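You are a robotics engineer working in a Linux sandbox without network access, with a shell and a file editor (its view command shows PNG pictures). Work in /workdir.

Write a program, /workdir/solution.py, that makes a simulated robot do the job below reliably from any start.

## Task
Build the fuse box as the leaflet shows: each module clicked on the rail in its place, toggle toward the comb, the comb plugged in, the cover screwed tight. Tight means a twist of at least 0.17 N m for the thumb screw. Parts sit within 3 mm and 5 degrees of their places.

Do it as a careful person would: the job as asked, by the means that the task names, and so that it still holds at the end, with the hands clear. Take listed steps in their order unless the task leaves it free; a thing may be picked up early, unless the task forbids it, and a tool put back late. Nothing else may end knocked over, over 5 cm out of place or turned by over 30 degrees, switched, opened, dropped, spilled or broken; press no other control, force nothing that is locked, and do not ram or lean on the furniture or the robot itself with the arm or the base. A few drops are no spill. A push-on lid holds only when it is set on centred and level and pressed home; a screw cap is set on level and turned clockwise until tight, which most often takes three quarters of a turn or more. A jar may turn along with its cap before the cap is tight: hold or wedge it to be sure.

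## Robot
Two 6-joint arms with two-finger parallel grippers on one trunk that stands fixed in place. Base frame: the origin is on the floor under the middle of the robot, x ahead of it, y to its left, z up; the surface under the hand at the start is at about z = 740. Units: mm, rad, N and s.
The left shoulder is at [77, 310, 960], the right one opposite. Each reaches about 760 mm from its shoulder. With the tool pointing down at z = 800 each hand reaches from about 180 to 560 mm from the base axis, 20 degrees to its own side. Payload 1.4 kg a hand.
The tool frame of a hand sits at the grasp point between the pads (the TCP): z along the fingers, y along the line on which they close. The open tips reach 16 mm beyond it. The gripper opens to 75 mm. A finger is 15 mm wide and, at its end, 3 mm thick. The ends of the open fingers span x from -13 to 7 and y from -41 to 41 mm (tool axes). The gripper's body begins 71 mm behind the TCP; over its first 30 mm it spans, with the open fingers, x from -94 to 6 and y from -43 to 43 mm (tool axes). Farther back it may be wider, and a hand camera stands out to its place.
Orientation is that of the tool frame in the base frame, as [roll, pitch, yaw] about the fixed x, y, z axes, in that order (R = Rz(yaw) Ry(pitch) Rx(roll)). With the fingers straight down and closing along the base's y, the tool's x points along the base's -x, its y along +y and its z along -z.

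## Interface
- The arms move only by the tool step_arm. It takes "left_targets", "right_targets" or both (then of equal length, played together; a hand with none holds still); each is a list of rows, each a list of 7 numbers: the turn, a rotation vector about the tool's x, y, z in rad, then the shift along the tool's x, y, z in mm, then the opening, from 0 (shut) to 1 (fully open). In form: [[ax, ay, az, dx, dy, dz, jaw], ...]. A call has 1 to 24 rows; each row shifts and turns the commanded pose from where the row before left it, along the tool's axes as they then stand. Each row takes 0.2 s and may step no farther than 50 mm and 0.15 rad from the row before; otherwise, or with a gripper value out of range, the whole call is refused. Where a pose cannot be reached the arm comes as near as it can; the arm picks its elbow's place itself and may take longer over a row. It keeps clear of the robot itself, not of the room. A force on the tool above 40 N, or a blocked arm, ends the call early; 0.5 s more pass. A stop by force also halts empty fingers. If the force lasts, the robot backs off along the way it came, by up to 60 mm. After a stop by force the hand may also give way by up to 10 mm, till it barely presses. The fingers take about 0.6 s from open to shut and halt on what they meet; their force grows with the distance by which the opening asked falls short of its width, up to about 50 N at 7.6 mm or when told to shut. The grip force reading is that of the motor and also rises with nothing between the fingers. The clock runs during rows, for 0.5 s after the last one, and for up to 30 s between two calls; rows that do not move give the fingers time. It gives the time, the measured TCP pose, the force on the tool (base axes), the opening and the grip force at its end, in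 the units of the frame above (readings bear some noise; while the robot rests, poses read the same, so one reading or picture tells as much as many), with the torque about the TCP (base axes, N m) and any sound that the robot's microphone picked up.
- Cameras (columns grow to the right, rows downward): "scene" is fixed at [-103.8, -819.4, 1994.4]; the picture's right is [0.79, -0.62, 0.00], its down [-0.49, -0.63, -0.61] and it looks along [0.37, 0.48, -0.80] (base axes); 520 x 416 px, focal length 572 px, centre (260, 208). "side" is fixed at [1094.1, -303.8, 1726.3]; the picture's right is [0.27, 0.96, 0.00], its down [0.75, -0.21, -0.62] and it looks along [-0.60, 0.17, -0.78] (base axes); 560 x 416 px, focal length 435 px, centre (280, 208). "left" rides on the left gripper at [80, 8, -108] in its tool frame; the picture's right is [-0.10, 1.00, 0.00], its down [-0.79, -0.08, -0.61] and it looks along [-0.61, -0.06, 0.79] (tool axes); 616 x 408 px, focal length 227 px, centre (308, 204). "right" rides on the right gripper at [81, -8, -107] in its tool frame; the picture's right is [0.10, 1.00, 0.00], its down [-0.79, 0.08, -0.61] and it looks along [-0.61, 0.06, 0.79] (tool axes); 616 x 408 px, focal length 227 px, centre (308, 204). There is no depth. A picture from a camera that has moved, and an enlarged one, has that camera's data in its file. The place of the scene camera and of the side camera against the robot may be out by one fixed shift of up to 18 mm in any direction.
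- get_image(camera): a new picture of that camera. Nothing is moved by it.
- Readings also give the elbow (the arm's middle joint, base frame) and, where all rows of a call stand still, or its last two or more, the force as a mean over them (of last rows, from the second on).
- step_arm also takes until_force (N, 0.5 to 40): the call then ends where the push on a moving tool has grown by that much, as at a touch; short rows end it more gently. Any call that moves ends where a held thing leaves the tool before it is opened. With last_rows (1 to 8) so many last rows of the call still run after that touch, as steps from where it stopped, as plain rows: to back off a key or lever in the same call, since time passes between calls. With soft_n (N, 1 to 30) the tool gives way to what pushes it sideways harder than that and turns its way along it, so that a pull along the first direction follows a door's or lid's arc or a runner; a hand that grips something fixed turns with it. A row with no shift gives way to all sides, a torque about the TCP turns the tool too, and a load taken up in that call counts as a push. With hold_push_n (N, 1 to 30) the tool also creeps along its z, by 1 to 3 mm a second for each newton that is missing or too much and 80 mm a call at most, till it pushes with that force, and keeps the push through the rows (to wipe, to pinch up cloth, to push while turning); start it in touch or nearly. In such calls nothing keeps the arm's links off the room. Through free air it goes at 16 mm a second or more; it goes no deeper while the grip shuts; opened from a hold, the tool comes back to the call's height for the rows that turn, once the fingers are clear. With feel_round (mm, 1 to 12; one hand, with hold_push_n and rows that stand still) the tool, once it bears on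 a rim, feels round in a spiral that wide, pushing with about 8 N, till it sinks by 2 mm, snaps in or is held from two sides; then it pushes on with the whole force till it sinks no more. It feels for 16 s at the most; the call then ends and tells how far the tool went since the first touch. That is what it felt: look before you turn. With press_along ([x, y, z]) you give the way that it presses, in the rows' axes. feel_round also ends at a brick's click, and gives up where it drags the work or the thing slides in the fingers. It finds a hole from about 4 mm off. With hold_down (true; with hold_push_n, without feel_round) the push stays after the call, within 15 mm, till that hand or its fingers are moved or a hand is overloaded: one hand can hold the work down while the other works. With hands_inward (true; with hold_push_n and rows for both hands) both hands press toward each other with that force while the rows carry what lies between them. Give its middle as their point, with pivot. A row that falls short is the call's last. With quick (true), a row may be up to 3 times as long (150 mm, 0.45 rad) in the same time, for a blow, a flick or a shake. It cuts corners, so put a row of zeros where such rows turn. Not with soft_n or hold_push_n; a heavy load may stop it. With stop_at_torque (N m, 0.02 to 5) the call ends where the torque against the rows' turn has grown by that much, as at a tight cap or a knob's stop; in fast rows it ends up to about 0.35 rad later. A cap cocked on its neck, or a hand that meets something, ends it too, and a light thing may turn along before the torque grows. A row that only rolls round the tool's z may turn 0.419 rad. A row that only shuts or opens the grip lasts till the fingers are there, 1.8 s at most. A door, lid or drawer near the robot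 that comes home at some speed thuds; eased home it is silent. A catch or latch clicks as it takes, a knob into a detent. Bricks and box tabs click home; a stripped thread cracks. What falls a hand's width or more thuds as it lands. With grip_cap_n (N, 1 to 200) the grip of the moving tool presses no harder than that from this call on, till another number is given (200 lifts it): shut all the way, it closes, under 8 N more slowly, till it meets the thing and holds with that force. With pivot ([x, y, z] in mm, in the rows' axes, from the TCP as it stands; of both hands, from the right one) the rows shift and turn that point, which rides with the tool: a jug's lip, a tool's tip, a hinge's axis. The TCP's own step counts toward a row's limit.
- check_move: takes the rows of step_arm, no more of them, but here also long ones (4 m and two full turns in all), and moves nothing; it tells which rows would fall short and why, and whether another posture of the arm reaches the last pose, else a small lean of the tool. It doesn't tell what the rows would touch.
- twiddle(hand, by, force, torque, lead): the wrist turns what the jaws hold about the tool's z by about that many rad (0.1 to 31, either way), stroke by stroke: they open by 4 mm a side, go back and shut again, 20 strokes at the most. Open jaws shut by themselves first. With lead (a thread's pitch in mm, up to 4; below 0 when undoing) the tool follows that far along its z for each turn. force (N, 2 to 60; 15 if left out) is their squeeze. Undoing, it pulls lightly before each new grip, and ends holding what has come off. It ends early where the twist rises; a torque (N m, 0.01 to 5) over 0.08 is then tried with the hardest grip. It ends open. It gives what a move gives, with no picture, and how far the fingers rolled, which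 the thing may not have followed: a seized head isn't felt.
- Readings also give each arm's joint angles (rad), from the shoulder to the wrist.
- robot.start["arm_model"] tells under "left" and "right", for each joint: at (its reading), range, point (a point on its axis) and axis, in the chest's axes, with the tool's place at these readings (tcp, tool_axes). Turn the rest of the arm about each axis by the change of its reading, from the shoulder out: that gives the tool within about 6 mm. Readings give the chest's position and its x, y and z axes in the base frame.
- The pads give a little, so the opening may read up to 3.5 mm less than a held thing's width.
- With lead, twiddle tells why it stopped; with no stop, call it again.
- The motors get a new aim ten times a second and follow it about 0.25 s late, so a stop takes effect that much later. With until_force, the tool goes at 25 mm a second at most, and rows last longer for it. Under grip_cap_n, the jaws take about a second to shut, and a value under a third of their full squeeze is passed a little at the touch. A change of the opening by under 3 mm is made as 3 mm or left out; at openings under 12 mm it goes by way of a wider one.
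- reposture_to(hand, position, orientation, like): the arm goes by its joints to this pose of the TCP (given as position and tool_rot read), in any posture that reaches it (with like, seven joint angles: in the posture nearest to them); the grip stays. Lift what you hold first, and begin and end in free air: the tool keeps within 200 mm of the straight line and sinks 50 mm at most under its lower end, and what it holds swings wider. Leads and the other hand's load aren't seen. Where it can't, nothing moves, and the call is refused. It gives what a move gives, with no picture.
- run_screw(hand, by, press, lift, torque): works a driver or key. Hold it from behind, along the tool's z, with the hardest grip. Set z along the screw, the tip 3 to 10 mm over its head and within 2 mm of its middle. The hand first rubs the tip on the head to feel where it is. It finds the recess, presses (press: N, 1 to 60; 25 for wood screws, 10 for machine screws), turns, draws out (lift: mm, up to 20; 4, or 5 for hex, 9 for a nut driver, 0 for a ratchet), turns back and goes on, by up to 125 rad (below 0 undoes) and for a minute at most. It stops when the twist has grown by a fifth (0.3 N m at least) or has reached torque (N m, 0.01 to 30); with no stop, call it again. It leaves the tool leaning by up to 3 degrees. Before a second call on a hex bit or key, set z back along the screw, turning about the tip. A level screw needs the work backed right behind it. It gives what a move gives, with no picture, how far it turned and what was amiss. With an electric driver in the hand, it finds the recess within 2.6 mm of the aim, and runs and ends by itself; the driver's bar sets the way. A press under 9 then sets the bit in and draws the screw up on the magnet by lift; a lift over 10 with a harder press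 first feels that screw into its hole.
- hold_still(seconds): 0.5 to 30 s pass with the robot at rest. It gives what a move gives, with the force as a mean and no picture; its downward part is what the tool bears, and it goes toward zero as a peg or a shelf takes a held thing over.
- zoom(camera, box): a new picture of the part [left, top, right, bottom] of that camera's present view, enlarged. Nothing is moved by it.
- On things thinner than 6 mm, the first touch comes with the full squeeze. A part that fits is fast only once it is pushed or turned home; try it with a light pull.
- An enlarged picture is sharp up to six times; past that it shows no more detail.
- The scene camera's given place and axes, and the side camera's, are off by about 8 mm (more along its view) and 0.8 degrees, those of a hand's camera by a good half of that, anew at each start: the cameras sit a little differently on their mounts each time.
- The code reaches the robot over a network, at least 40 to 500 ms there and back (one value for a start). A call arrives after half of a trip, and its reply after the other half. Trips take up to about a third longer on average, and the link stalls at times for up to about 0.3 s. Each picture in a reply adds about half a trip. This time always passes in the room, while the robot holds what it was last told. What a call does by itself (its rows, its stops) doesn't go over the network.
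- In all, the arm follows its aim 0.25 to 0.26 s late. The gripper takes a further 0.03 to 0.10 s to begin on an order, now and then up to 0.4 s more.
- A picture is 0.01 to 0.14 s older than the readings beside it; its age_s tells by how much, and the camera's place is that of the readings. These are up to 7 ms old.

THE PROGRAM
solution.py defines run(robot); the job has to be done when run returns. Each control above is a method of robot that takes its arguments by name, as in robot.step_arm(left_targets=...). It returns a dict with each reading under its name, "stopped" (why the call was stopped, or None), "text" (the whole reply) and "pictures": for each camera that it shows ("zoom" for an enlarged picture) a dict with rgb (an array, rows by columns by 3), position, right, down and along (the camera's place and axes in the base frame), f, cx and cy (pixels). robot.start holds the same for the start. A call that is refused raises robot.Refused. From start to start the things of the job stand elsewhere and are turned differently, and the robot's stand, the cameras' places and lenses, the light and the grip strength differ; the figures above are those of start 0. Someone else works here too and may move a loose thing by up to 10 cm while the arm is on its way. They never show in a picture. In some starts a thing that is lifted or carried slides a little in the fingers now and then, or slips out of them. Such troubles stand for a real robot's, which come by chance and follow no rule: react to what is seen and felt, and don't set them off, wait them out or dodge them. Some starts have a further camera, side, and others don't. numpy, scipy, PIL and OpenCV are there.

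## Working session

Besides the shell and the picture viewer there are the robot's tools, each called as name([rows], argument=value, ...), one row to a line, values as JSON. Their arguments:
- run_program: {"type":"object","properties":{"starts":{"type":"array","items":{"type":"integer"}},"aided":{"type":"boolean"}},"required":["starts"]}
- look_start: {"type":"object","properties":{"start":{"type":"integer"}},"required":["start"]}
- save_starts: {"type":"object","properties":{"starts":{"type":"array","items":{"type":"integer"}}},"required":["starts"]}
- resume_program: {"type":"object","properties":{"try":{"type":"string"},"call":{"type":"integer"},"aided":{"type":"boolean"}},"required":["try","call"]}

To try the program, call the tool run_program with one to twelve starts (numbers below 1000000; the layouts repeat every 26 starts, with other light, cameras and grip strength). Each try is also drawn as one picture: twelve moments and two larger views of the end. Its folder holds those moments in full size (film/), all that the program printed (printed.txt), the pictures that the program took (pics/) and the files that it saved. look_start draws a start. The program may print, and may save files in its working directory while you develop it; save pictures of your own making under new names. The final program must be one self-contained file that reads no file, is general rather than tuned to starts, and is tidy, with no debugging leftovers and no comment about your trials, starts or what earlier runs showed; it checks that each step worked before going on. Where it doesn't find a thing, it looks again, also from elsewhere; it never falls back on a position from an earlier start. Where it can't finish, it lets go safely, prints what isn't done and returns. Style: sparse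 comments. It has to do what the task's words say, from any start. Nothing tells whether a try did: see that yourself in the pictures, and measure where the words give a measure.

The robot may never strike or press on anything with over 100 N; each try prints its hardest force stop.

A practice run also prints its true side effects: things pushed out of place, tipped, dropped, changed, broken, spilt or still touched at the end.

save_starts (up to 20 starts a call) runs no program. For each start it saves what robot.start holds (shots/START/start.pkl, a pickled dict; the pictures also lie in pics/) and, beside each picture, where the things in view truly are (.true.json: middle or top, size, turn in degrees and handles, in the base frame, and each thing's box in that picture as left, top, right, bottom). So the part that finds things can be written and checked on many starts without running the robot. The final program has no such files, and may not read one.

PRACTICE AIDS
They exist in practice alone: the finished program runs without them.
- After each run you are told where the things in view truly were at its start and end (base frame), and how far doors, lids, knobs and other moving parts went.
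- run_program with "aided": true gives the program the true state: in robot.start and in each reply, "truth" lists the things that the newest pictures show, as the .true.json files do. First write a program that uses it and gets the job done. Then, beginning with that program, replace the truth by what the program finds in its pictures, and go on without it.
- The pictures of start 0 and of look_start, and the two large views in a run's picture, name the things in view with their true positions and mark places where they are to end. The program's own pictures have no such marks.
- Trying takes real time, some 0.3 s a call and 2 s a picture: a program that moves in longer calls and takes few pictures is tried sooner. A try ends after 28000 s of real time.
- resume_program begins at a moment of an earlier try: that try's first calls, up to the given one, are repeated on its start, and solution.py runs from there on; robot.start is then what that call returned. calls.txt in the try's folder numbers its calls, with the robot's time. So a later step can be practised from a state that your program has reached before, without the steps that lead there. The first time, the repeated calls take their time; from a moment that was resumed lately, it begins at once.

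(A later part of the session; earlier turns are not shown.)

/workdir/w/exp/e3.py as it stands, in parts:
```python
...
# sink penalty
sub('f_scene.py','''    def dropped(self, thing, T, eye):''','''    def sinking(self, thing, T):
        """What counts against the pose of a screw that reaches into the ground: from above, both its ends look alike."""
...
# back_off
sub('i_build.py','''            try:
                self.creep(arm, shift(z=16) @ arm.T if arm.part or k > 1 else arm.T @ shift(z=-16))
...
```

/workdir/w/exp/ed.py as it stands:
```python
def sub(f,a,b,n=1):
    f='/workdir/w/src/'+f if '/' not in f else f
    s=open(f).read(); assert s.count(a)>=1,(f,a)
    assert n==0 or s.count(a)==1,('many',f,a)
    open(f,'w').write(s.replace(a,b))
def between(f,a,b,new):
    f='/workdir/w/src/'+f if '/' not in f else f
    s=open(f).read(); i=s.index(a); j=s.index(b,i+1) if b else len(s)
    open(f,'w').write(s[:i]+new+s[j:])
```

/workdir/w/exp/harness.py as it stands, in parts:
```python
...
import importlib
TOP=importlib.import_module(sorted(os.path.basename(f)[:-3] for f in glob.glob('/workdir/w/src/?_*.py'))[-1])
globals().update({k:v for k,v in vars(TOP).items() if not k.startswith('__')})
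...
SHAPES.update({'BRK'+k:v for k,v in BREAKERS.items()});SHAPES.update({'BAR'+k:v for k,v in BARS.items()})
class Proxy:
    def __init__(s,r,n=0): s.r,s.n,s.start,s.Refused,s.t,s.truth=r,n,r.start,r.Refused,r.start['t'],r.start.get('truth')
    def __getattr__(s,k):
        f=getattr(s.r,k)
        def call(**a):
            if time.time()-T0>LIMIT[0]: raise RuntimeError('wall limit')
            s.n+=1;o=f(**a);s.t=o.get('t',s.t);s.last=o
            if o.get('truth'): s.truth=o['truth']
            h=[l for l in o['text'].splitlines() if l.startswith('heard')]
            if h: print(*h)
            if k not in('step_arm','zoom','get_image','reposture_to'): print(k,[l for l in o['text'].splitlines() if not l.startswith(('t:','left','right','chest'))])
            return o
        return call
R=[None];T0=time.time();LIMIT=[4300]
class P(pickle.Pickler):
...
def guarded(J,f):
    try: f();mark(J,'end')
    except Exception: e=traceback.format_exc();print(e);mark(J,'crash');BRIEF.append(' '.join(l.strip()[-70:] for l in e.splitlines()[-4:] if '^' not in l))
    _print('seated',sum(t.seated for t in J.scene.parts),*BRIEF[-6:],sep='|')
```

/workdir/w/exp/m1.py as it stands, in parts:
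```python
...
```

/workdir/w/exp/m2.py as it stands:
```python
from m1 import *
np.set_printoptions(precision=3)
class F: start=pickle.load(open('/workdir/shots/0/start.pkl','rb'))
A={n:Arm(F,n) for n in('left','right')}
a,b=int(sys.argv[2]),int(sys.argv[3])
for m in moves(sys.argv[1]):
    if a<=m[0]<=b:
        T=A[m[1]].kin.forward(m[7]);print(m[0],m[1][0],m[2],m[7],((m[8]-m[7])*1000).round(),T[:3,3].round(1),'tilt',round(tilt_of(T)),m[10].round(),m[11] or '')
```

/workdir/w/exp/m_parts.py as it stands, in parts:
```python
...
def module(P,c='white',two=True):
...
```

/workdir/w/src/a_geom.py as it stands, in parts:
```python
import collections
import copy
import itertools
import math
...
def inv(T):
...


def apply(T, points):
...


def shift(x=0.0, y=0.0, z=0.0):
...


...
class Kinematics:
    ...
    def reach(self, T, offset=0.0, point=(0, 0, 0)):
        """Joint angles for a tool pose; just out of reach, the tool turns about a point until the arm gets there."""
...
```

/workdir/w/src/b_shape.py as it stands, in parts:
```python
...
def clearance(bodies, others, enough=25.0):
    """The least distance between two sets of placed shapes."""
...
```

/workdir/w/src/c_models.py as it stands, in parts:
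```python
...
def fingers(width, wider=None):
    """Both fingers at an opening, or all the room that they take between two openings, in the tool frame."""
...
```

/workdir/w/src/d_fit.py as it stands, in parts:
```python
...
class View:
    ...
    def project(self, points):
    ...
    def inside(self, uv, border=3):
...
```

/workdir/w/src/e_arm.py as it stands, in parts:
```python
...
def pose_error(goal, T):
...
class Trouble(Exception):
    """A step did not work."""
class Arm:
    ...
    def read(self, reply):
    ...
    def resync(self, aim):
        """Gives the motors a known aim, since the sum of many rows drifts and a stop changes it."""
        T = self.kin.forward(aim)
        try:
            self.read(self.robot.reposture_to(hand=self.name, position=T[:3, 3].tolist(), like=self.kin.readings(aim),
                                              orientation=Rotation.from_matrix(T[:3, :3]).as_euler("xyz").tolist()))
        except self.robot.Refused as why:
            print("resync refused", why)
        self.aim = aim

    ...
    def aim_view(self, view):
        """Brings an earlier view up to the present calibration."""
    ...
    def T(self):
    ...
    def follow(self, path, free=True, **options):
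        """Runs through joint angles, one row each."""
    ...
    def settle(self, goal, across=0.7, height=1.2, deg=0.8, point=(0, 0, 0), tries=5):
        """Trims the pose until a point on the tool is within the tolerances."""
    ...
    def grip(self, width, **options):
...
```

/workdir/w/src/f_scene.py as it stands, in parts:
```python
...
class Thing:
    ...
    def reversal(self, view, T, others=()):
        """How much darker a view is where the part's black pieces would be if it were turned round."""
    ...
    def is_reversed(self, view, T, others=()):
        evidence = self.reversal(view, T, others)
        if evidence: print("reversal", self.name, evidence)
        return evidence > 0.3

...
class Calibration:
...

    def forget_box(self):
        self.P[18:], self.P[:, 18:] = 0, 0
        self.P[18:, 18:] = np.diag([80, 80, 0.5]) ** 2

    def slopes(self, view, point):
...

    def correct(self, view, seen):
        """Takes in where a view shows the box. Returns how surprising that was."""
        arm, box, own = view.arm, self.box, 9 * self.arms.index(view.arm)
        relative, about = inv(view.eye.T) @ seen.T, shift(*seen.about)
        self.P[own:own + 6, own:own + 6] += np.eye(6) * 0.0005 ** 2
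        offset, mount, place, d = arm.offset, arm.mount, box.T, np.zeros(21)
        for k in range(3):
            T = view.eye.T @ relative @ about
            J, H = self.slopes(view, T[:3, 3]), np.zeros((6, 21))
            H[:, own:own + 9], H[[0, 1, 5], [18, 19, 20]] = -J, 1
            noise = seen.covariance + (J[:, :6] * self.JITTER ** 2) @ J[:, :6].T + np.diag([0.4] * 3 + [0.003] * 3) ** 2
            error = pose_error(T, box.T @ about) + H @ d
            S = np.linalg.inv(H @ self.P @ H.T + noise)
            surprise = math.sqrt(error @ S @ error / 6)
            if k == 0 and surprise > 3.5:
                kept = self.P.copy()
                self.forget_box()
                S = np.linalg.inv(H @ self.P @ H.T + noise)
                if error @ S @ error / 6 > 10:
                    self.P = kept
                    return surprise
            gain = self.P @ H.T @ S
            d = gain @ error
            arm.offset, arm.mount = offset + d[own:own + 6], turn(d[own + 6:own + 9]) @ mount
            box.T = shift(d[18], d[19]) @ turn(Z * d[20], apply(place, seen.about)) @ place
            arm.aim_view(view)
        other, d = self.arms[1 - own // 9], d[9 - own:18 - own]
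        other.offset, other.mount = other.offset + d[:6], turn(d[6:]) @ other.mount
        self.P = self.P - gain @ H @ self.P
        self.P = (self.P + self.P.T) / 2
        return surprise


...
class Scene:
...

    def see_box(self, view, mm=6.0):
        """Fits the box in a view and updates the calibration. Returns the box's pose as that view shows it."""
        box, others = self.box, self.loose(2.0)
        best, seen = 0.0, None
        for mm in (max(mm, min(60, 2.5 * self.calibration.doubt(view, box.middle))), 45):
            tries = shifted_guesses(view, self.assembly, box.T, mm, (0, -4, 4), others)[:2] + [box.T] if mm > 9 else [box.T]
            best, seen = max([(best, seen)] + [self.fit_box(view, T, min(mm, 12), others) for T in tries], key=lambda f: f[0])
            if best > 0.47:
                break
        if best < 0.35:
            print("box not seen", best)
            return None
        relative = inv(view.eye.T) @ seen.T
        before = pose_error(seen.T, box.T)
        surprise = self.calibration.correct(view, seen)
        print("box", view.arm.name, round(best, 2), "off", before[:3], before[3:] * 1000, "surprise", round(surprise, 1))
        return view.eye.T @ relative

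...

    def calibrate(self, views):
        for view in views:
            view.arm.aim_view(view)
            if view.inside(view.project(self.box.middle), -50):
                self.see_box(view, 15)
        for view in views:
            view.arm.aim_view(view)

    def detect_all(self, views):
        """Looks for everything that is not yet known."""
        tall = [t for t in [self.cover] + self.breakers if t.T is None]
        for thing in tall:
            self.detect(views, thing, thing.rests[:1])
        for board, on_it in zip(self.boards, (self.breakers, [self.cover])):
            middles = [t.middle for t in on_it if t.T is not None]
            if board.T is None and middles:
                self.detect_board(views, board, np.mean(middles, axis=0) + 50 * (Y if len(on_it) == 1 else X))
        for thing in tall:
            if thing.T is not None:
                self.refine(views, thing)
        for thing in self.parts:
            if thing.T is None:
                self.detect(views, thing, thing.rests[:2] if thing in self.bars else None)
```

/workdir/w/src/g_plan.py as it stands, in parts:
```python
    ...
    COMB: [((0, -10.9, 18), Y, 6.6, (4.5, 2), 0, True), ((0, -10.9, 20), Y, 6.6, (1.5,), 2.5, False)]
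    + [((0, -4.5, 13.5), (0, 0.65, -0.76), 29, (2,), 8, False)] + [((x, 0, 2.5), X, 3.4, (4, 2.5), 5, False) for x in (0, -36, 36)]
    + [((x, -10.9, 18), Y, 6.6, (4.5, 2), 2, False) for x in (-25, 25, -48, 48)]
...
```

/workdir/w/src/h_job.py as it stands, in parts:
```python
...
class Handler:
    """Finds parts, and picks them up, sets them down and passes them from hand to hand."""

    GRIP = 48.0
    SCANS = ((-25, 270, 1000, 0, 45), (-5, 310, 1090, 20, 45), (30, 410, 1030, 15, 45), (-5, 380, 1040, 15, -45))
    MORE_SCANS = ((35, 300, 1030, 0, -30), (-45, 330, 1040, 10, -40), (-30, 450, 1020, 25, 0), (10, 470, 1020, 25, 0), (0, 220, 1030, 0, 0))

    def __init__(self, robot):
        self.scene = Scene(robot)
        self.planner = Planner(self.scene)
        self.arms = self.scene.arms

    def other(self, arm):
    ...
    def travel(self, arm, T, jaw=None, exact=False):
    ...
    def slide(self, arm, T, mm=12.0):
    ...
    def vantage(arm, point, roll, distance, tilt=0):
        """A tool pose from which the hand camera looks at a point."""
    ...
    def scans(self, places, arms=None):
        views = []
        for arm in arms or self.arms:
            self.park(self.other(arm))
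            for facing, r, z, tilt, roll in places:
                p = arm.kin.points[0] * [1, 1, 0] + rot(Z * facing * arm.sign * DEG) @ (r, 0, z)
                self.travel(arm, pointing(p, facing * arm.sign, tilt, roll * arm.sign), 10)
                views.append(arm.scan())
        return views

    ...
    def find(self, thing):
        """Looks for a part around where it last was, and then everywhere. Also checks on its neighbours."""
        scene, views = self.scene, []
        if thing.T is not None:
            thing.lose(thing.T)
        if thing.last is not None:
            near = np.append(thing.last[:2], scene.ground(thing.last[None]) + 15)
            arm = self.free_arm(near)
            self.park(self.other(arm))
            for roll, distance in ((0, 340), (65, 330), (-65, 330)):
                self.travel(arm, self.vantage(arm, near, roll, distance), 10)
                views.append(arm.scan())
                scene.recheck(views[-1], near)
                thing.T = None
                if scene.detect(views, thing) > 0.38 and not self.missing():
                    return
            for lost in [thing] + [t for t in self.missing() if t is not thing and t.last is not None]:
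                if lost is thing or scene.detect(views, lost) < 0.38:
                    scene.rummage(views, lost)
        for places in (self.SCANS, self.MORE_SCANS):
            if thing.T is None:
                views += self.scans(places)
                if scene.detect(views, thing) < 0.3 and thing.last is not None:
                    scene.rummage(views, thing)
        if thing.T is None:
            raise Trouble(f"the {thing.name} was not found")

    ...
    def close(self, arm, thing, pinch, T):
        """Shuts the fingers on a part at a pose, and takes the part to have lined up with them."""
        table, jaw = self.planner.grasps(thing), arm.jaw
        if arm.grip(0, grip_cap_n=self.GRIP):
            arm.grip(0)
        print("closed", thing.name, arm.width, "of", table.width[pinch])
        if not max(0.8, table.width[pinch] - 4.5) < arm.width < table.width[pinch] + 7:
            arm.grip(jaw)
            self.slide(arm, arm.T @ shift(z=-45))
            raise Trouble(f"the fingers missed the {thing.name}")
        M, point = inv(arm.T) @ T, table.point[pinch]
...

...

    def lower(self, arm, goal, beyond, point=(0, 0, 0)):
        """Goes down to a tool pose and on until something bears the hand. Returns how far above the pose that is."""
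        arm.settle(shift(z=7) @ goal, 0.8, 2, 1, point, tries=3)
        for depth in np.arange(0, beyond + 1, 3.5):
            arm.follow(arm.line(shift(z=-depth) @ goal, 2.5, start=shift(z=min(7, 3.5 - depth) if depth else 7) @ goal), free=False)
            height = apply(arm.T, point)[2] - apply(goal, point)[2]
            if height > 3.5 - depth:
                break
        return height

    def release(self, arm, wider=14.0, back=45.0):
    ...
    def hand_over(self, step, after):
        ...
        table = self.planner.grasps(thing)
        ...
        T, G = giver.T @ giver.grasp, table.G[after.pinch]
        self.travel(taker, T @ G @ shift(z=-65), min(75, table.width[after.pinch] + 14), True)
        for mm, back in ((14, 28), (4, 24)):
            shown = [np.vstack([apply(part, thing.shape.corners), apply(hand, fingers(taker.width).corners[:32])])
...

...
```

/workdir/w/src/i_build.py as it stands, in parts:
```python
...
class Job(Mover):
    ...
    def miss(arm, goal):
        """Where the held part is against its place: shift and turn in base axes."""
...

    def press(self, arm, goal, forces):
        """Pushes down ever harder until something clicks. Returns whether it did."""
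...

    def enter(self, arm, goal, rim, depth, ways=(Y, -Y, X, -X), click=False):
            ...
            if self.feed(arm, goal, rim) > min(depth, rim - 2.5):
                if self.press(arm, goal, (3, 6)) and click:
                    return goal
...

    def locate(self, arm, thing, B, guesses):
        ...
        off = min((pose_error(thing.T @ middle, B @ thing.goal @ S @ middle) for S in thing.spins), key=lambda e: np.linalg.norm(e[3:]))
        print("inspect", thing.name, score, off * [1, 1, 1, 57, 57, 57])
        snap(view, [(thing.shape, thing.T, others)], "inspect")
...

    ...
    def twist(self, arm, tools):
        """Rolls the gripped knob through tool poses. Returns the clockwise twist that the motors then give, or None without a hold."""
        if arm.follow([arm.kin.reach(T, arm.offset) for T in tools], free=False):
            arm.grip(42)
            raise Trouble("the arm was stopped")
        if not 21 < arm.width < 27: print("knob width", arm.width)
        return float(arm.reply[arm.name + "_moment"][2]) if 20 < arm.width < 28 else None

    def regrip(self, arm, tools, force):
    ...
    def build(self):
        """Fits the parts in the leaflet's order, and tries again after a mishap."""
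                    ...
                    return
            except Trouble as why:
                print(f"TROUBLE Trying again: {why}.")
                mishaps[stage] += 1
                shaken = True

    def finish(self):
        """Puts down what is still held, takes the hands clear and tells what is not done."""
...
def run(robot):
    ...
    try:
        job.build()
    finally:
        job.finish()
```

```bash
cd /workdir/w/exp; python3 m2.py 043_start16 1378 1404 | cut -c1-200; sed -n '/\[139[0-9]\]/,/\[1445\]/p' ../../runs/043_start16/log.txt | cut -c1-170 | head -30
```

```text
1378 r follow [ 0.588  0.568  0.029 -0.608  0.014 -0.686] [ -8. -52.  30. -15.  -4. -30.] [348.4 -71.  854.2] tilt 1 [ 7.  5. -1.] 
1379 r follow [ 0.565  0.422  0.252 -0.682  0.008 -1.695] [  9. -53.  34. -21.   2. -27.] [343.7 -66.8 854.7] tilt 1 [ 7.  2. -2.] 
1380 r grip [ 0.564  0.417  0.253 -0.683  0.009 -1.703] [  9. -48.  33. -20.   0. -19.] [344.5 -66.4 856.5] tilt 1 [ 6.  3. -2.] 
1382 r follow [ 0.799  0.436  0.206 -0.664  0.017  1.703] [ 10. -48.  43. -22.   8.  18.] [350.5 -59.6 859.8] tilt 2 [ 7.  6. -1.] 
1383 r trim [ 0.796  0.46   0.206 -0.642  0.012  1.702] [  4.  -0.  10.  -1. -20. -22.] [346.4 -66.6 851.4] tilt 2 [-6. -6. -2.] 
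1384 r trim [ 0.795  0.445  0.204 -0.658  0.007  1.698] [  2. -45.  12. -18. -15. -22.] [351.4 -63.6 857.4] tilt 1 [ 1.  1. -3.] 
1385 r trim [ 0.795  0.445  0.204 -0.651  0.012  1.7  ] [  1. -16.  10.   6.  13.  -5.] [349.7 -64.  857.2] tilt 1 [-2. -2. -2.] 
1386 r grip [ 0.795  0.446  0.202 -0.649  0.015  1.701] [  0. -17.  12.   4.   9.  -5.] [349.3 -63.2 857.3] tilt 1 [-3. -3. -1.] 
1387 r follow [ 0.587  0.571  0.014 -0.586  0.018 -0.687] [ -7. -57.  45. -33.  -6. -33.] [347.8 -71.  857. ] tilt 1 [8. 4. 0.] 
1388 r follow [ 0.565  0.418  0.248 -0.676  0.006 -1.691] [  8. -51.  38. -24. -13. -35.] [343.7 -66.8 856.9] tilt 1 [ 6.  2. -0.] 
1389 r grip [ 0.566  0.413  0.249 -0.675  0.005 -1.709] [  8. -45.  37. -25. -12. -17.] [344.4 -66.4 858.7] tilt 1 [ 6.  2. -2.] 
1391 r follow [ 0.797  0.433  0.206 -0.658  0.017  1.703] [ 13. -47.  43. -24.   8.  17.] [350.2 -61.2 860.8] tilt 1 [ 7.  6. -0.] 
1392 r trim [ 0.798  0.457  0.206 -0.648  0.016  1.708] [11.  2. 11.  3. -1. -8.] [346.9 -64.1 852.4] tilt 1 [-5. -5. -0.] 
1393 r trim [ 0.794  0.445  0.206 -0.649  0.014  1.7  ] [  5. -46.  11. -10.  -1. -19.] [348.8 -64.7 856.5] tilt 1 [-0. -1. -4.] 
1394 r grip [ 0.796  0.443  0.204 -0.653  0.014  1.698] [  4. -44.  13.  -6.  -2. -17.] [349.5 -62.9 857.8] tilt 1 [ 1.  0. -2.] 
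1395 r follow [ 0.59   0.574  0.009 -0.58   0.011 -0.686] [ -9. -60.  50. -44. -17. -32.] [347.8 -71.4 857.1] tilt 1 [ 8.  6. -0.] 
1396 r follow [ 0.563  0.422  0.242 -0.67   0.012 -1.686] [ 11. -55.  43. -35.  -5. -38.] [343.5 -66.6 857.2] tilt 1 [6. 3. 1.] 
1397 r grip [ 0.565  0.414  0.243 -0.675  0.01  -1.712] [  9. -47.  43. -29.  -4. -12.] [345.8 -64.8 859.8] tilt 1 [ 7.  2. -1.] 
1399 r follow [ 0.798  0.436  0.193 -0.65   0.012  1.698] [ 12. -50.  56. -37.  -5.  22.] [351.7 -60.  862.9] tilt 1 [ 7.  6. -0.] 
1400 r trim [ 0.797  0.471  0.185 -0.625  0.012  1.703] [  3.  -3.  20. -10.  -3.  -5.] [347.5 -65.  852.4] tilt 2 [-6. -6. -1.] 
1401 r trim [ 0.794  0.468  0.171 -0.625  0.012  1.717] [  4. -56.  25. -15.  -3.   8.] [351.9 -61.7 856.7] tilt 1 [-0. -1. -4.] 
1402 r trim [ 0.794  0.47   0.165 -0.599  0.012  1.698] [  2. -18.  18. -12.  -3. -21.] [348.6 -65.6 857.6] tilt 2 [-4. -4. -3.] 
1403 r grip [ 0.793  0.47   0.161 -0.602  0.013  1.695] [  3. -18.  22.  -9.  -4. -19.] [350.  -64.3 858.5] tilt 2 [-3. -3. -1.] 
1404 r follow [ 0.585  0.567  0.009 -0.601 -0.    -0.679] [ -3. -53.  50. -31.   9. -41.] [354.6 -71.7 858.5] tilt 1 [ 7.  4. -0.] 
[1396] stroke 9 [0.07, 0.09] 13.0 [-2.   2.6 -0.5] 23.8
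[1405] STOP right stopped in row 9 (right hand): the held thing left the tool; the commanded pose is now the measured one
[1407] TROUBLE Trying again: the arm was stopped.
[1407] == STATE trouble t 2743.8 cpu 182.1 wall 3953.05
[1418] box left 0.53 off [2.6 0.6 1.8] [ -7.2 -10.2  -3.6] surprise 1.2
[1424] box right 0.53 off [-0.3 -1.4 -1. ] [-5.7  2.  -4.3] surprise 0.7
[1425] inspect thumb screw 0.69 [-0.5 -0.7  1.  -0.9  0.9 -0.2]
[1437] stroke 0 [0.2, 0.24] 9.0 [-3.2  4.9 -1.1] 24.4
[1442]   firm 34.0 [-0.4  0.9 -0.9]
[1446] box right 0.55 off [-2.8  0.1 -1.2] [-2.3  9.2 -1.5] surprise 1.0
[1447] inspect thumb screw 0.62 [-0.1 -1.   0.7 -1.6  0.5 -0.3]
[1447] == STATE thumb screw t 2837.9 cpu 183.15 wall 4061.02
[1453] The fuse box is built.
[1453] == STATE end t 2852.4 cpu 183.24 wall 4068.33
```

```bash
cd /workdir/w/exp; cat > e50.py <<'EOF'
from ed import *
sub('f_scene.py','''    def forget_box(self):
        self.P[18:], self.P[:, 18:] = 0, 0
        self.P[18:, 18:] = np.diag([80, 80, 0.5]) ** 2
''','''    def forget(self, first, spread):
        part = slice(first, first + len(spread))
        self.P[part], self.P[:, part] = 0, 0
        self.P[part, part] = np.diag(spread) ** 2

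    def forget_box(self):
        self.forget(18, [80, 80, 0.5])
''')
sub('f_scene.py','''    def correct(self, view, seen):
        """Takes in where a view shows the box. Returns how surprising that was."""''','''    def correct(self, view, seen, clear):
        """Takes in where a view shows the box. A surprise means that the box has moved or, failing that,
        that the view is misread or, if it is clear, that the arm's offsets are wrong."""''')
sub('f_scene.py','''                S = np.linalg.inv(H @ self.P @ H.T + noise)
                if error @ S @ error / 6 > 10:
                    self.P = kept
                    return surprise
''','''                if error @ np.linalg.solve(H @ self.P @ H.T + noise, error) / 6 > 10:
                    self.P = kept
                    if not clear:
                        return surprise
                    self.forget(own, 2 * self.SPREAD)
                S = np.linalg.inv(H @ self.P @ H.T + noise)
''')
sub('f_scene.py','def see_box(self, view, mm=6.0):','def see_box(self, view, mm=6.0, least=0.35):')
sub('f_scene.py','''        if best < 0.35:
            print("box not seen", best)''','''        if best < least:
            print("box not seen", best)''')
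sub('f_scene.py','self.calibration.correct(view, seen)','self.calibration.correct(view, seen, best > 0.5)')
between('f_scene.py','    def calibrate(self, views):','    def detect_all','''    def calibrate(self, views):
        """Takes in the clearest sights of the box first, since a poor one may be a false fit."""
        waiting = list(views)
        for least in (0.47, 0.37):
            for view in list(waiting):
                view.arm.aim_view(view)
                if not view.inside(view.project(self.box.middle), -50) or self.see_box(view, 15, least) is not None:
                    waiting.remove(view)
        for view in views:
            view.arm.aim_view(view)

''')
sub('g_plan.py','((x, 0, 2.5), X, 3.4, (4, 2.5), 5, False)','((x, 0, 2.5), X, 3.4, (4, 2.5), 25, False)')
sub('h_job.py','''            arm.grip(jaw)
            self.slide(arm, arm.T @ shift(z=-45))''','''            arm.grip(jaw if arm.width > 3 else self.NARROW)
            self.slide(arm, arm.T @ shift(z=-45))''')
sub('h_job.py','    GRIP = 48.0\n','    GRIP, NARROW = 48.0, 4.0\n')
sub('h_job.py','tilt, roll * arm.sign), 10)','tilt, roll * arm.sign), self.NARROW)')
sub('h_job.py','self.vantage(arm, near, roll, distance), 10)','self.vantage(arm, near, roll, distance), self.NARROW)')
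sub('h_job.py','''        self.travel(taker, T @ G @ shift(z=-65), min(75, table.width[after.pinch] + 14), True)
''','''        near = [(thing.shape, T), (fingers(giver.width), giver.T), (HAND, giver.T)]
        jaw = max(np.minimum(75, table.width[after.pinch] + np.array([14, 20, 26])),
                  key=lambda jaw: clearance([(fingers(jaw), T @ G @ shift(z=-back)) for back in (0, 15)], near, 14))
        self.travel(taker, T @ G @ shift(z=-65), float(jaw), True)
''')
sub('i_build.py','''        print("inspect", thing.name''','''        if -6 < off[2] < 0:  # it cannot lie deeper than its seat, and one view tells depth poorly
            ray = thing.middle - view.eye.T[:3, 3]
            off[:3] -= ray * off[2] / ray[2]
        print("inspect", thing.name''')
sub('i_build.py','''        if arm.follow([arm.kin.reach(T, arm.offset) for T in tools], free=False):
            arm.grip(42)
            raise Trouble("the arm was stopped")
        if not 21 < arm.width < 27: print("knob width", arm.width)
        return float(arm.reply[arm.name + "_moment"][2]) if 20 < arm.width < 28 else None
''','''        stop = arm.follow([arm.kin.reach(T, arm.offset) for T in tools], free=False)
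        if not 21 < arm.width < 27: print("knob width", arm.width)
        if stop:
            arm.grip(42)
        return float(arm.reply[arm.name + "_moment"][2]) if 20 < arm.width < 28 else None
''')
sub('i_build.py','''        arm.grip(42)
        if arm.follow([arm.kin.reach(shift(z=2) @ T, arm.offset) for T in tools]):
            raise Trouble("the arm was stopped")
''','''        arm.grip(42)
        arm.resync(arm.aim)
        if arm.follow([arm.kin.reach(shift(z=2) @ T, arm.offset) for T in tools]):
            raise Trouble("the arm was stopped")
''')
EOF
python3 e50.py; cd ../src; sed -n '/def tighten/,/def see_screw/p' i_build.py; cat a_geom.py | sed -n 95,195p
```

```text
    def tighten(self, thing):
        """Runs a screw down with a grip so light that it slips once the screw is home, then tightens it.
        The twist is counted beyond what the motors give while the screw still runs freely."""
        scene, grip = self.scene, (0, 0, SHAFT + 22.5)
        place = apply(scene.box.T @ thing.goal, grip)
        arm = max(self.arms, key=lambda a: a.kin.inverse(self.stroke(a, place), a.offset)[1].min())
        self.park(self.other(arm))
        self.travel(arm, shift(z=28) @ self.stroke(arm, place)[14], 42, True)
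        B, off = self.see_screw(arm, thing)
        if not thing.fast and (off is None or not 2 < off[2] < 9.5):
            thing.lose(thing.T)
            raise Trouble("the thumb screw does not stand in its hole")
        thing.fast = True
        tools = self.stroke(arm, apply(B @ thing.goal, grip) + (0 if off is None else off * [0.5, 0.5, 0]))
        self.creep(arm, shift(z=2) @ tools[14], 6)
        idle, tight, misses = [self.twist_in_air(arm, tools)], False, 0
        for k in range(18):
            self.regrip(arm, tools[::-1], 9)
            felt = [self.twist(arm, tools[1:21]), self.twist(arm, tools[21:])]
            print("stroke", k, felt, np.median(idle) * 100, pose_error(arm.T, tools[-1])[:3], arm.width)
            if None in felt:
                misses += 1
            elif np.mean(felt) < np.median(idle) + 0.07 and k < 13:
                idle += felt
            else:
                tight = self.twist_hard(arm, tools, np.median(idle))
            if tight or misses > 3:
                break
        arm.relax()
        arm.grip(42)
        self.slide(arm, shift(z=40) @ arm.T, 6)
        if tight:
            return self.inspect(arm, thing, 4.0)
        off = self.see_screw(arm, thing)[1]
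        thing.fast = misses <= 3 if off is None else off[2] < 3.3
        raise Trouble("the thumb screw would not get tight")

    def see_screw(self, arm, thing):
    """The tool pointing down, rolled, and then tilted toward a heading (degrees)."""
    R = rot(Z * facing * DEG) @ rot(-Y * tilt * DEG) @ rot(Z * roll * DEG)
    return pose(p, R @ Kinematics.DOWN)


# ---------------------------------------------------------------- kinematics

class Kinematics:
    """Closed-form model of one arm. Angles are counted from the posture with
    the upper arm upright, the forearm ahead and the tool pointing down."""

    REST = np.array([0, 0, 1, 1, 1, 0]) * math.pi / 2
    AXES = np.array([Z, Y, Y, Y, X, Z])
    DOWN = np.diag([-1.0, 1.0, -1.0])
    REAL = [0, 1, 3, 4, 5, 6]

    def __init__(self, model, chest):
        T = np.eye(4)
        points, axes = [], []
        for k, j in enumerate(self.REAL):
            axis, point = unit(model["axis"][j]), np.array(model["point"][j])
            points.append(apply(T, point) + chest)
            axes.append(T[:3, :3] @ axis)
            T = T @ turn(axis * (self.REST[k] - model["at"][j]), point)
        self.points = np.array(points)
        self.sign = np.sign(np.sum(np.array(axes) * self.AXES, axis=1))
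        self.tcp = apply(T, model["tcp"]) + chest
        ends = (np.array(model["range"])[self.REAL] - self.REST[:, None]) * self.sign[:, None]
        self.low, self.high = ends.min(axis=1), ends.max(axis=1)
        p = self.points
        self.wrist = np.array([p[5, 0], p[5, 1], p[4, 2]])
        self.upper = p[2, 2] - p[1, 2]
        self.fore = math.hypot(p[3, 0] - p[2, 0], p[3, 2] - p[2, 2])
        self.bend = math.atan2(p[3, 0] - p[2, 0], p[3, 2] - p[2, 2])
        self.low[2], self.high[3] = max(self.low[2], 0.27 - self.bend), self.high[3] - 0.025

    def angles(self, readings):
        return (np.array(readings)[self.REAL] - self.REST) * self.sign

    def readings(self, q):
        return np.insert(q * self.sign + self.REST, 2, 0.0).tolist()

    def chain(self, q):
        """Joint places, joint axes and the tool pose."""
        R, p = np.eye(3), np.zeros(3)
        points, axes = np.empty((6, 3)), np.empty((6, 3))
        for k in range(6):
            points[k], axes[k] = R @ self.points[k] + p, R @ self.AXES[k]
            R = R @ rot(self.AXES[k] * q[k])
            p = points[k] - R @ self.points[k]
        return points, axes, pose(R @ self.tcp + p, R @ self.DOWN)

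    def forward(self, q):
        return self.chain(q)[2]

    def jacobian(self, q):
        points, axes, T = self.chain(q)
        return np.vstack([np.cross(axes, T[:3, 3] - points).T, axes.T])

    def clamp(self, q):
        return np.clip(q, self.low + 0.004, self.high - 0.004)

    def limits(self, offset):
        """The joints' ranges bind both the motors' readings and the true angles."""
        return self.low + np.maximum(offset, 0), self.high + np.minimum(offset, 0)

    def inverse(self, T, offset=0.0):
        """Joint angles for tool poses (one or many), and how far they are inside the arm's limits."""
        R = T[..., :3, :3] * self.DOWN.diagonal()
        base = self.points[0]
        x, y, z = np.moveaxis(T[..., :3, 3] + R @ (self.wrist - self.tcp) - base * [1, 1, 0], -1, 0)
        yaw = np.arctan2(y, x)
        c, s = np.cos(yaw), np.sin(yaw)
        across = c[..., None] * R[..., 1, :] - s[..., None] * R[..., 0, :]
        lean = np.arcsin(np.clip(-across[..., 2], -1, 1))
        pitch = np.arctan2(c * R[..., 0, 2] + s * R[..., 1, 2], R[..., 2, 2])
        roll = np.arctan2(across[..., 0], across[..., 1])
        drop = self.points[3, 2] - self.wrist[2]
        r = np.hypot(x, y) + drop * np.sin(pitch) - (self.points[1, 0] - base[0])
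        h = z + drop * np.cos(pitch) - self.points[1, 2]
        d = np.hypot(r, h)
        elbow = np.arccos(np.clip((d * d - self.upper ** 2 - self.fore ** 2) / (2 * self.upper * self.fore), -1, 1))
        shoulder = np.arctan2(r, h) - np.arctan2(self.fore * np.sin(elbow), self.upper + self.fore * np.cos(elbow))
        hand = wrap(pitch - shoulder - elbow + self.bend + 1.5) - 1.5
        q = np.stack([yaw, shoulder, elbow - self.bend, hand, lean, roll], axis=-1)
        low, high = self.limits(offset)
        inside = np.minimum(q - low, high - q).min(axis=-1)
        return q, np.minimum(inside, (self.upper + self.fore - d) / 100)

    def reach(self, T, offset=0.0, point=(0, 0, 0)):
        """Joint angles for a tool pose; just out of reach, the tool turns about a point until the arm gets there."""
        q, inside = self.inverse(T, offset)
        if inside >= 0.028:
            return q
        out, about = unit((T[:3, 3] - self.points[0]) * [1, 1, 0]), apply(T, point)
        lean, roll = np.cross(out, Z), T[:3, 2]
        turns = np.arange(0, 30, 0.25)[:, None, None] * DEG * np.array([lean, -lean, roll / 2, -roll / 2, out / 2, -out / 2])
        tries = np.tile(np.eye(4), (turns.size // 3, 1, 1))
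        tries[:, :3, :3] = Rotation.from_rotvec(turns.reshape(-1, 3)).as_matrix()
        q, inside = self.inverse(shift(*about) @ tries @ shift(*-about) @ T, offset)
        return np.clip(q[np.argmax(np.minimum(inside, 0.028))], *self.limits(offset))
```

```bash
cd /workdir/w/src; grep -n "print(\|snap(" *.py | cut -c1-190; sed -n 150,339p d_fit.py
```

```text
e_arm.py:61:            print("resync refused", why)
e_arm.py:132:                print("STOP", self.name, reply["stopped"])
f_scene.py:61:        if evidence: print("reversal", self.name, evidence)
f_scene.py:217:            print("box not seen", best)
f_scene.py:222:        print("box", view.arm.name, round(best, 2), "off", before[:3], before[3:] * 1000, "surprise", round(surprise, 1))
f_scene.py:296:        print("track", thing.name, round(score, 2), pose_error(T, thing.T)[:3], "z", round(apply(T, thing.shape.corners)[:, 2].min(), 1))
f_scene.py:310:                    print("around", near.name, score, count, agreement(view, shape, near.T, others)[0], guess.offset()[:3])
f_scene.py:311:                    snap(view, [(shape, guess.T, others)], "around " + near.name)
f_scene.py:341:        print("held", arm.part.name, before, score, pose_error(T, arm.grasp) * [1, 1, 1, 57, 57, 57])
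f_scene.py:375:        snap(view, [(shape, seen, []), (holder, back.eye.T, [])], "offered")
f_scene.py:376:        snap(back, [(tips, taker.T, []), (shape, seen, [])], "offered")
f_scene.py:377:        print("offered", *scores, pose_error(seen, T) * [1, 1, 1, 57, 57, 57], pose_error(seen, back.eye.T @ M) * [1, 1, 1, 57, 57, 57])
f_scene.py:450:        print("detect", thing.name, round(score, 2), T is not None and (apply(T, thing.shape.middle), T[2, :3]))
f_scene.py:513:        print("detect box", round(best, 2))
f_scene.py:523:        print("detect", board.name, round(score, 2))
h_job.py:61:                print("blocked", behind, arm.force)
h_job.py:188:        print("at grasp", pose_error(goal, arm.T) * [1, 1, 1, 57, 57, 57])
h_job.py:200:        print("closed", thing.name, arm.width, "of", table.width[pinch])
h_job.py:247:        print("put down", thing.name, tool[:3, 3], tilt_of(tool))
h_job.py:265:        print("set down", thing.name, round(self.lower(arm, goal, 18), 1), pose_error(goal, arm.T) * [1, 1, 1, 57, 57, 57])
h_job.py:337:            print("chain", thing.name, steps and [f"{s.arm.name} {self.planner.grasps(thing).width[s.pinch]} {s.kind}" for s in steps])
h_job.py:405:        print("box wall", arm.width)
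h_job.py:425:            print("box at", scene.box.T[:2, 3], heading(scene.box.T[:3, 0]) / DEG, "station", station[:2, 3])
i_build.py:30:        snap(view, [(scene.assembly, seen.T, scene.loose(1.0))], "sight")
i_build.py:50:        print("under cover", score, count, np.percentile(light, 80), held.offset() * [1, 1, 1, 57, 57, 57], seen.offset() * [1, 1, 1, 57, 57, 57])
i_build.py:51:        snap(view, [(scene.assembly, B, others), (COVER, held.T, [])], "sight")
i_build.py:70:            print("aligned", height, miss * [1, 1, 1, 57, 57, 57])
i_build.py:99:            print("  feed", wanted, self.miss(arm, goal) * [1, 1, 1, 57, 57, 57], arm.force)
i_build.py:109:            print("  press", force, self.miss(arm, goal) * [1, 1, 1, 57, 57, 57], arm.force)
i_build.py:121:            print("  dip", aside, self.miss(arm, goal) * [1, 1, 1, 57, 57, 57], arm.force)
i_build.py:126:                print("  stuck", self.miss(arm, goal) * [1, 1, 1, 57, 57, 57])
i_build.py:154:        print("inspect", thing.name, score, off * [1, 1, 1, 57, 57, 57])
i_build.py:155:        snap(view, [(thing.shape, thing.T, others)], "inspect")
i_build.py:240:        if not 21 < arm.width < 27: print("knob width", arm.width)
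i_build.py:273:            print("stroke", k, felt, np.median(idle) * 100, pose_error(arm.T, tools[-1])[:3], arm.width)
i_build.py:302:            print("  firm", twist and (twist - idle) * 100, pose_error(arm.T, tool)[:3])
i_build.py:408:                print(f"TROUBLE Trying again: {why}.")
i_build.py:419:                print(f"TROUBLE While finishing: {why}.")
i_build.py:421:        print("Not done: " + ", ".join(left) + "." if left else "The fuse box is built.")
            return
        for budget in (int(2.2 * most), 8 * most):
            keep = framed[np.linspace(0, len(framed) - 1, min(len(framed), budget)).astype(int)]
            keep = keep[shape.cast(eye, points[keep] - eye) < 1 + 0.35 / local[keep, 2]]
            facing = len(keep)
            keep = keep[~view.hidden(local[keep], others)]
            if len(keep) > most / 2 or budget >= len(framed):
                break
        if not len(keep):
            return
        uv = view.pixels(local[keep])
        along = view.pixels(local[keep] + 1e-3 * (b - a)[which[keep]] @ M[:3, :3].T) - uv
        normal = along[:, ::-1] * [1, -1] / (np.linalg.norm(along, axis=1, keepdims=True) + 1e-12)
        side = 2.0 * 2 ** k * normal
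        _, paint, faces = shape.cast(eye, view.rays(np.vstack([uv - side, uv + side])) @ back[:3, :3].T, faces=True)
        paint, faces = paint.reshape(2, -1), faces.reshape(2, -1, 3)
        same = paint[0] == paint[1]
        good = ~same | ((np.sum(faces[0] * faces[1], axis=1) < 0.75) & (paint[0] >= 0))
        self.shown = len(keep) / facing
        keep = keep[good]
        self.count = len(keep)
        self.points, self.uv, self.normal, self.paint = points[keep], uv[good], normal[good], paint[:, good]
        self.edge, self.share = index[which[keep]], share[keep]
        lit = (faces[1] - faces[0])[good] @ T[2, :3]
        self.lighter = np.where(same[good] & (np.abs(lit) > 0.6), np.sign(lit), 0)
        black = (self.paint == PAINT["black"]).astype(int)
        self.lighter = np.where(same[good], self.lighter, black[0] - black[1])

    def measure(self, view, k, reach):
        """Edges found along each normal: their offsets in pixels and how well each fits."""
        step = 2 ** k
        s = np.arange(-reach - 2, reach + 3) * step
        line = self.uv[:, None] + s[None, :, None] * self.normal[:, None]
        along = 1.3 * step * (self.normal[:, ::-1] * [1, -1])[:, None]
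        before, on, after = view.sample(line - along, k), view.sample(line, k), view.sample(line + along, k)
        colour = (before + on + after) / 3
        rise = colour[:, 2:] - colour[:, :-2]
        noise = 5 + 0.045 * colour[:, 1:-1].mean(axis=2)
        across = np.sqrt(np.mean(rise ** 2, axis=2) + 2 * np.var(rise, axis=2))
        lengthwise = np.sqrt(np.mean((after - before)[:, 2:-2] ** 2, axis=2))
        left, mid, right = across[:, :-2], across[:, 1:-1], across[:, 2:]
        self.offsets = s[2:-2] + step * np.clip(0.5 * (left - right) / np.minimum(left - 2 * mid + right, -1e-3), -0.5, 0.5)
        fit = ((mid >= left) & (mid > right)) * mid ** 2 / (mid ** 2 + noise[:, 1:-1] ** 2 + 2 * lengthwise ** 2)
        fit *= np.where(rise[:, 1:-1].sum(axis=2) * self.lighter[:, None] < 0, 0.35, 1.0)
        sides = colour[:, :-4], colour[:, 4:]
        for own, other in ((0, 1), (1, 0)):
            paint = np.where(self.paint[own] < 0, ANY, self.paint[own])[:, None]
            fit *= 0.2 + 0.8 * likeness(sides[own], paint)
            tinted = (self.paint[other] != self.paint[own])[:, None] & (PAINT_TABLE[paint, 2] > 0)
            fit *= np.where(tinted, 1 - 0.5 * likeness(sides[other], paint), 1.0)
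        self.fits = fit * view.inside(line[:, 2:-2], 1)

    def score(self, width=1.2):
        return float(np.max(self.fits * np.exp(-0.5 * (self.offsets / width) ** 2), axis=1).mean())


def edge_slopes(view, outline, world):
    """Change of each edge offset (pixels) with a shift of its point in the base frame."""
    local = apply(inv(view.eye.T), world)
    n = outline.normal
    slope = np.column_stack([n, -np.sum(n * local[:, :2], axis=1) / local[:, 2]]) * view.f / local[:, 2:]
    return slope @ view.eye.T[:3, :3].T


def fit(sights, mm, least=0.0):
    """Adjusts the poses of shapes and cameras so that model edges meet picture edges.

    sights: (view, shape, guess, shapes in the way); mm: how far off the edges may be at first."""
    free = list({id(g): g for view, _, guess, _ in sights for g in (guess, view.eye) if g.weight is not None}.values())
    column = {id(g): slice(6 * i, 6 * i + 6) for i, g in enumerate(free)}
    scales = [view.scale(apply(guess.T, shape.middle)) for view, shape, guess, _ in sights]
    information = np.zeros((6 * len(free),) * 2)
    while True:
        last = mm * max(scales) < 3.5 or mm <= least
        terms = []
        for (view, shape, guess, others), scale in zip(sights, scales):
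            pixels = max(mm * scale, 2.0)
            k = int(np.clip(math.ceil(math.log2(pixels / 9)), 0, 2))
            outline = Outline(view, shape, guess.T, others, k, 260 + 4 * len(shape.solids))
            if outline.count < 4:
                continue
            outline.measure(view, k, min(14, math.ceil(pixels / 2 ** k) + 1))
            world = apply(guess.T, outline.points)
            slope = edge_slopes(view, outline, world)
            J = np.zeros((outline.count, 6 * len(free)))
            for g, sign in ((guess, 1), (view.eye, -1)):
                if g.weight is not None:
                    J[:, column[id(g)]] = sign * np.hstack([slope, np.cross(world - g.centre(), slope)])
            terms.append((outline, J, pixels, 2 ** k))
        prior, pull = np.zeros_like(information), np.zeros(6 * len(free))
        for g in free:
            prior[column[id(g)], column[id(g)]] = g.weight
            pull[column[id(g)]] = -g.weight @ g.offset()
        d = np.zeros(6 * len(free))
        for share in (0.6, 0.6, 0.45, 0.45, 0.33, 0.33, 0.25, 0.25):
            information, target = prior.copy(), pull.copy()
            for outline, J, pixels, step in terms:
                width = max(share * pixels, 0.6 * step)
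                w = outline.fits * np.exp(-0.5 * ((outline.offsets - (J @ d)[:, None]) / width) ** 2)
                total = w.sum(axis=1) + 1e-9
                weight = total / (total + 0.2) / (2 * width + 0.3) ** 2
                information += J.T @ (J * weight[:, None])
                target += J.T @ (weight * (w * outline.offsets).sum(axis=1) / total)
            d = np.linalg.solve(information, target)
        for g in free:
            g.nudge(d[column[id(g)]])
        if last:
            break
        mm *= 0.45
    if free:
        covariance = np.linalg.inv(information)
        for g in free:
            g.covariance = covariance[column[id(g)], column[id(g)]]


def agreement(view, shape, T, others=()):
    """How well a view shows a shape at a pose (0 to 1), and on how many edge points that rests."""
    outline = Outline(view, shape, T, others)
    if outline.count < 6:
        return 0.0, 0
    outline.measure(view, 0, 3)
    return outline.score(max(1.1, 0.35 * view.scale(apply(T, shape.middle)))), outline.count


class Finder:
    """Slides shapes over a picture, to find poses that are too far off for fitting."""

    BINS = 8

    def __init__(self, view, shape, middle, mm):
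        scale = view.scale(middle)
        self.view, self.shape, self.mm = view, shape, mm
        self.k = k = int(np.clip(round(math.log2(scale * np.clip(max(shape.radius / 24, mm / 25), 0.9, 4.5))), 0, 3))
        image, pad = view.level(k), (1.5 * shape.radius + mm) * scale / 2 ** k + 8
        centre, size = view.project(middle) / 2 ** k, np.array(image.shape[1::-1])
        self.corner = np.clip(centre - pad, 0, size - 8).astype(int)
        (left, top), (right, bottom) = self.corner, np.clip(centre + pad, self.corner + 8, size).astype(int)
        self.image = image[top:bottom, left:right].astype(np.float32)
        gx, gy = cv2.Sobel(self.image, -1, 1, 0, scale=0.25), cv2.Sobel(self.image, -1, 0, 1, scale=0.25)
        xx, yy, xy = (gx * gx).mean(axis=2), (gy * gy).mean(axis=2), (gx * gy).mean(axis=2)
        power = xx + yy + (8 + 0.06 * self.image.mean(axis=2)) ** 2
        self.edges = []
        for a in np.arange(self.BINS) * math.pi / self.BINS:
            c, s = math.cos(a), math.sin(a)
            response = ((c * c * xx + s * s * yy + 2 * c * s * xy) / power) ** 3
            self.edges.append(cv2.GaussianBlur(response.astype(np.float32), (0, 0), 0.9))
        self.paints = {}

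    def paint_map(self, paint):
        if paint not in self.paints:
            self.paints[paint] = likeness(self.image, np.array(paint)).astype(np.float32)
        return self.paints[paint]

    @staticmethod
    def gather(image, uv, reach, blank):
        """Sum of an image over points, for every shift within reach."""
        low, high = uv.min(axis=0) - reach, uv.max(axis=0) + reach + 1
        M = np.float32([[1, 0, -low[0]], [0, 1, -low[1]]])
        part = cv2.warpAffine(image, M, tuple(int(v) for v in high - low), flags=cv2.INTER_NEAREST, borderValue=blank)
        windows = np.lib.stride_tricks.sliding_window_view(part, (2 * reach + 1,) * 2)
        at = uv - low - reach
        return windows[at[:, 1], at[:, 0]].sum(axis=0)

    def slide(self, T, others=()):
        """The best score for shifts of a pose on its level, and the pose that gives it."""
        view, shape, step = self.view, self.shape, 2 ** self.k
        outline = Outline(view, shape, T, others, self.k, most=130)
        if outline.count < 8:
            return 0.0, T
        middle = apply(T, shape.middle)
        reach = int(min(60, self.mm * view.scale(middle) / step + 1))
        uv = outline.uv / step - self.corner
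        bins = np.round(np.arctan2(outline.normal[:, 1], outline.normal[:, 0]) / math.pi * self.BINS).astype(int) % self.BINS
        cells = np.round(uv).astype(int)
        edges = sum(self.gather(self.edges[b], cells[bins == b], reach, 0.15) for b in np.unique(bins)) / outline.count
        paints = outline.paint.ravel()
        sides = np.round(np.vstack([uv - 2 * outline.normal, uv + 2 * outline.normal])).astype(int)
        opposite = outline.paint[::-1].ravel()
        colour, total = 0.0, 1e-9
        for paint in np.unique(paints[(paints >= 0) & (paints != ANY)]):
            own, beside = paints == paint, (opposite == paint) & (paints < 0)
            weight = math.sqrt(own.sum())
            agree = self.gather(self.paint_map(paint), sides[own], reach, 0.3) / own.sum()
            if beside.any():
                agree = agree - 0.5 * self.gather(self.paint_map(paint), sides[beside], reach, 0.3) / own.sum()
            colour, total = colour + weight * agree, total + weight
        score = edges * (0.25 + np.maximum(colour / total, 0))
        row, col = np.unravel_index(score.argmax(), score.shape)
        moved = view.on_level(view.project(middle) + (np.array([col, row]) - reach) * step, middle[2])
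        return float(score[row, col]), shift(*moved - middle) @ T
```

```bash
cd /workdir/w/exp; grep -l "resync refused" ../../runs/0[34]*/log.txt | head; head -20 ../src/a_geom.py; cat > e51.py <<'EOF'
from ed import *
sub('h_job.py','''        print("set down", thing.name, round(self.lower(arm, goal, 18), 1), pose_error(goal, arm.T) * [1, 1, 1, 57, 57, 57])
''','''        self.lower(arm, goal, 18)
        print("set down", thing.name, pose_error(goal, arm.T) * [1, 1, 1, 57, 57, 57])
''')
sub('h_job.py','''        """Goes down to a tool pose and on until something bears the hand. Returns how far above the pose that is."""''','''        """Goes down to a tool pose and on until something bears the hand."""''')
sub('h_job.py','''            height = apply(arm.T, point)[2] - apply(goal, point)[2]
            if height > 3.5 - depth:
                break
        return height
''','''            if arm.T[2, 3] - goal[2, 3] > 3.5 - depth:
                break
''')
sub('h_job.py','def lower(self, arm, goal, beyond, point=(0, 0, 0)):','def lower(self, arm, goal, beyond):')
sub('h_job.py','arm.settle(shift(z=7) @ goal, 0.8, 2, 1, point, tries=3)','arm.settle(shift(z=7) @ goal, 0.8, 2, 1, tries=3)')
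sub('e_arm.py','''        try:
            self.read(self.robot.reposture_to(''','''        with contextlib.suppress(self.robot.Refused):
            self.read(self.robot.reposture_to(''')
sub('e_arm.py','''        except self.robot.Refused as why:
            print("resync refused", why)
''','')
sub('a_geom.py','import copy\n','import contextlib\nimport copy\n')
sub('i_build.py','''            except Trouble as why:
                print(f"TROUBLE Trying again: {why}.")
''','''            except Exception as why:
                if not isinstance(why, Trouble): print("TROUBLE crash", __import__("traceback").format_exc())
                print(f"TROUBLE Trying again: {why}.")
''')
sub('i_build.py','''            except Trouble as why:
                print(f"TROUBLE While finishing: {why}.")''','''            except Exception as why:
                print(f"TROUBLE While finishing: {why}.")''')
sub('i_build.py','''    try:
        job.build()
    finally:
        job.finish()''','''    job.build()
    job.finish()''')
sub('./harness.py',"raise RuntimeError('wall limit')","raise Wall('wall limit')")
sub('./harness.py',"class Proxy:","class Wall(BaseException): pass\nclass Proxy:")
sub('./harness.py',"except Exception: e=traceback","except (Exception,Wall): e=traceback")
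sub('./harness.py',"LIMIT=[4300]","LIMIT=[5400]")
EOF
python3 e51.py; grep -n "self.lower(" ../src/*.py; cat > /workdir/w/build.py <<'EOF'
import ast,glob,re,sys
KEEP=('Trying again','While finishing','Not done')
out=[]
for f in sorted(glob.glob('/workdir/w/src/?_*.py')):
    src=open(f).read();lines=src.split('\n');drop=set()
    def debug(n):
        return isinstance(n,ast.Expr) and isinstance(n.value,ast.Call) and getattr(n.value.func,'id','') in('print','snap') and not any(k in ast.get_source_segment(src,n) for k in KEEP)
    for n in ast.walk(ast.parse(src)):
        if debug(n) or isinstance(n,ast.ImportFrom) and n.module[1:2]=='_': drop|=set(range(n.lineno,n.end_lineno+1))
    text='\n'.join(l for k,l in enumerate(lines,1) if k not in drop and not l.endswith('#D'))
    out.append(text.replace('TROUBLE ','').strip('\n'))
text='\n\n\n'.join(out)+'\n'
tree=ast.parse(text)
for fn in ast.walk(tree):
    if isinstance(fn,ast.FunctionDef):
        st={n.id for n in ast.walk(fn) if isinstance(n,ast.Name) and isinstance(n.ctx,ast.Store)}|{a.arg for a in fn.args.args}
        ld={n.id for n in ast.walk(fn) if isinstance(n,ast.Name) and isinstance(n.ctx,ast.Load)}
        un=st-ld-{'_','self'}
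        if un: print('unused in',fn.name,un)
names=[n.name for n in ast.walk(tree) if isinstance(n,(ast.FunctionDef,ast.ClassDef))]+[t.id for n in tree.body if isinstance(n,ast.Assign) for x in n.targets for t in ast.walk(x) if isinstance(t,ast.Name)]
names+=[n.attr for n in ast.walk(tree) if isinstance(n,ast.Attribute) and isinstance(n.ctx,ast.Store)]
for n in sorted(set(names)):
    if len(re.findall(r'\b'+n+r'\b',text))<2 and n!='run': print('never used',n)
open(sys.argv[1] if len(sys.argv)>1 else '/workdir/w/final.py','w').write(text)
print(len(text.split('\n')),'lines; longest',max(map(len,text.split('\n'))))
EOF
python3 /workdir/w/build.py
```

```text
import collections
import copy
import itertools
import math

import cv2
import numpy as np
from scipy.spatial import ConvexHull
from scipy.spatial.transform import Rotation

TABLE = 740.0
X, Y, Z = np.eye(3)
DEG = math.pi / 180


# ---------------------------------------------------------------- rigid poses

def unit(v):
    v = np.asarray(v, float)
    return v / max(np.linalg.norm(v), 1e-12)
../src/h_job.py:251:        self.lower(arm, shift(z=5) @ tool, 18)
../src/h_job.py:263:        self.lower(arm, goal, 18)
unused in see_box {'surprise', 'before'}
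unused in press {'goal'}
2808 lines; longest 174
```

```bash
cd /workdir/w/exp; cat > e52.py <<'EOF'
from ed import *
import re
sub('f_scene.py','''        before = pose_error(seen.T, box.T)
        surprise = self.calibration.correct(view, seen, best > 0.5)
        print("box", view.arm.name, round(best, 2), "off", before[:3], before[3:] * 1000, "surprise", round(surprise, 1))
''','''        print("box", view.arm.name, round(best, 2), "off", pose_error(seen.T, box.T) * [1, 1, 1, 1000, 1000, 1000])
        self.calibration.correct(view, seen, best > 0.5)
''')
sub('f_scene.py','''            surprise = math.sqrt(error @ S @ error / 6)
            if k == 0 and surprise > 3.5:
''','''            if k == 0 and error @ S @ error / 6 > 12:
                print("surprise", math.sqrt(error @ S @ error / 6))
''')
sub('f_scene.py','''                        return surprise
''','''                        return
''')
sub('f_scene.py','''        self.P = (self.P + self.P.T) / 2
        return surprise
''','''        self.P = (self.P + self.P.T) / 2
''')
sub('i_build.py','self.press(arm, goal, ','self.press(arm, ',0)
sub('i_build.py','def press(self, arm, goal, forces):','def press(self, arm, forces):')
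sub('i_build.py','print("  press", force, self.miss(arm, goal) * [1, 1, 1, 57, 57, 57], arm.force)','print("  press", force, self.miss(arm, self.scene.box.T @ arm.part.goal @ inv(arm.grasp))[:3], arm.force)')
sub('f_scene.py','''        evidence = self.reversal(view, T, others)
        if evidence: print("reversal", self.name, evidence)
        return evidence > 0.3''','''        return self.reversal(view, T, others) > 0.3''')
EOF
python3 e52.py; python3 ../build.py; cp -r ../src ../src_bak4
```

```text
unused in fit_bar {'goal'}
unused in fit_comb {'goal'}
unused in fit_screw {'goal'}
2804 lines; longest 174
```

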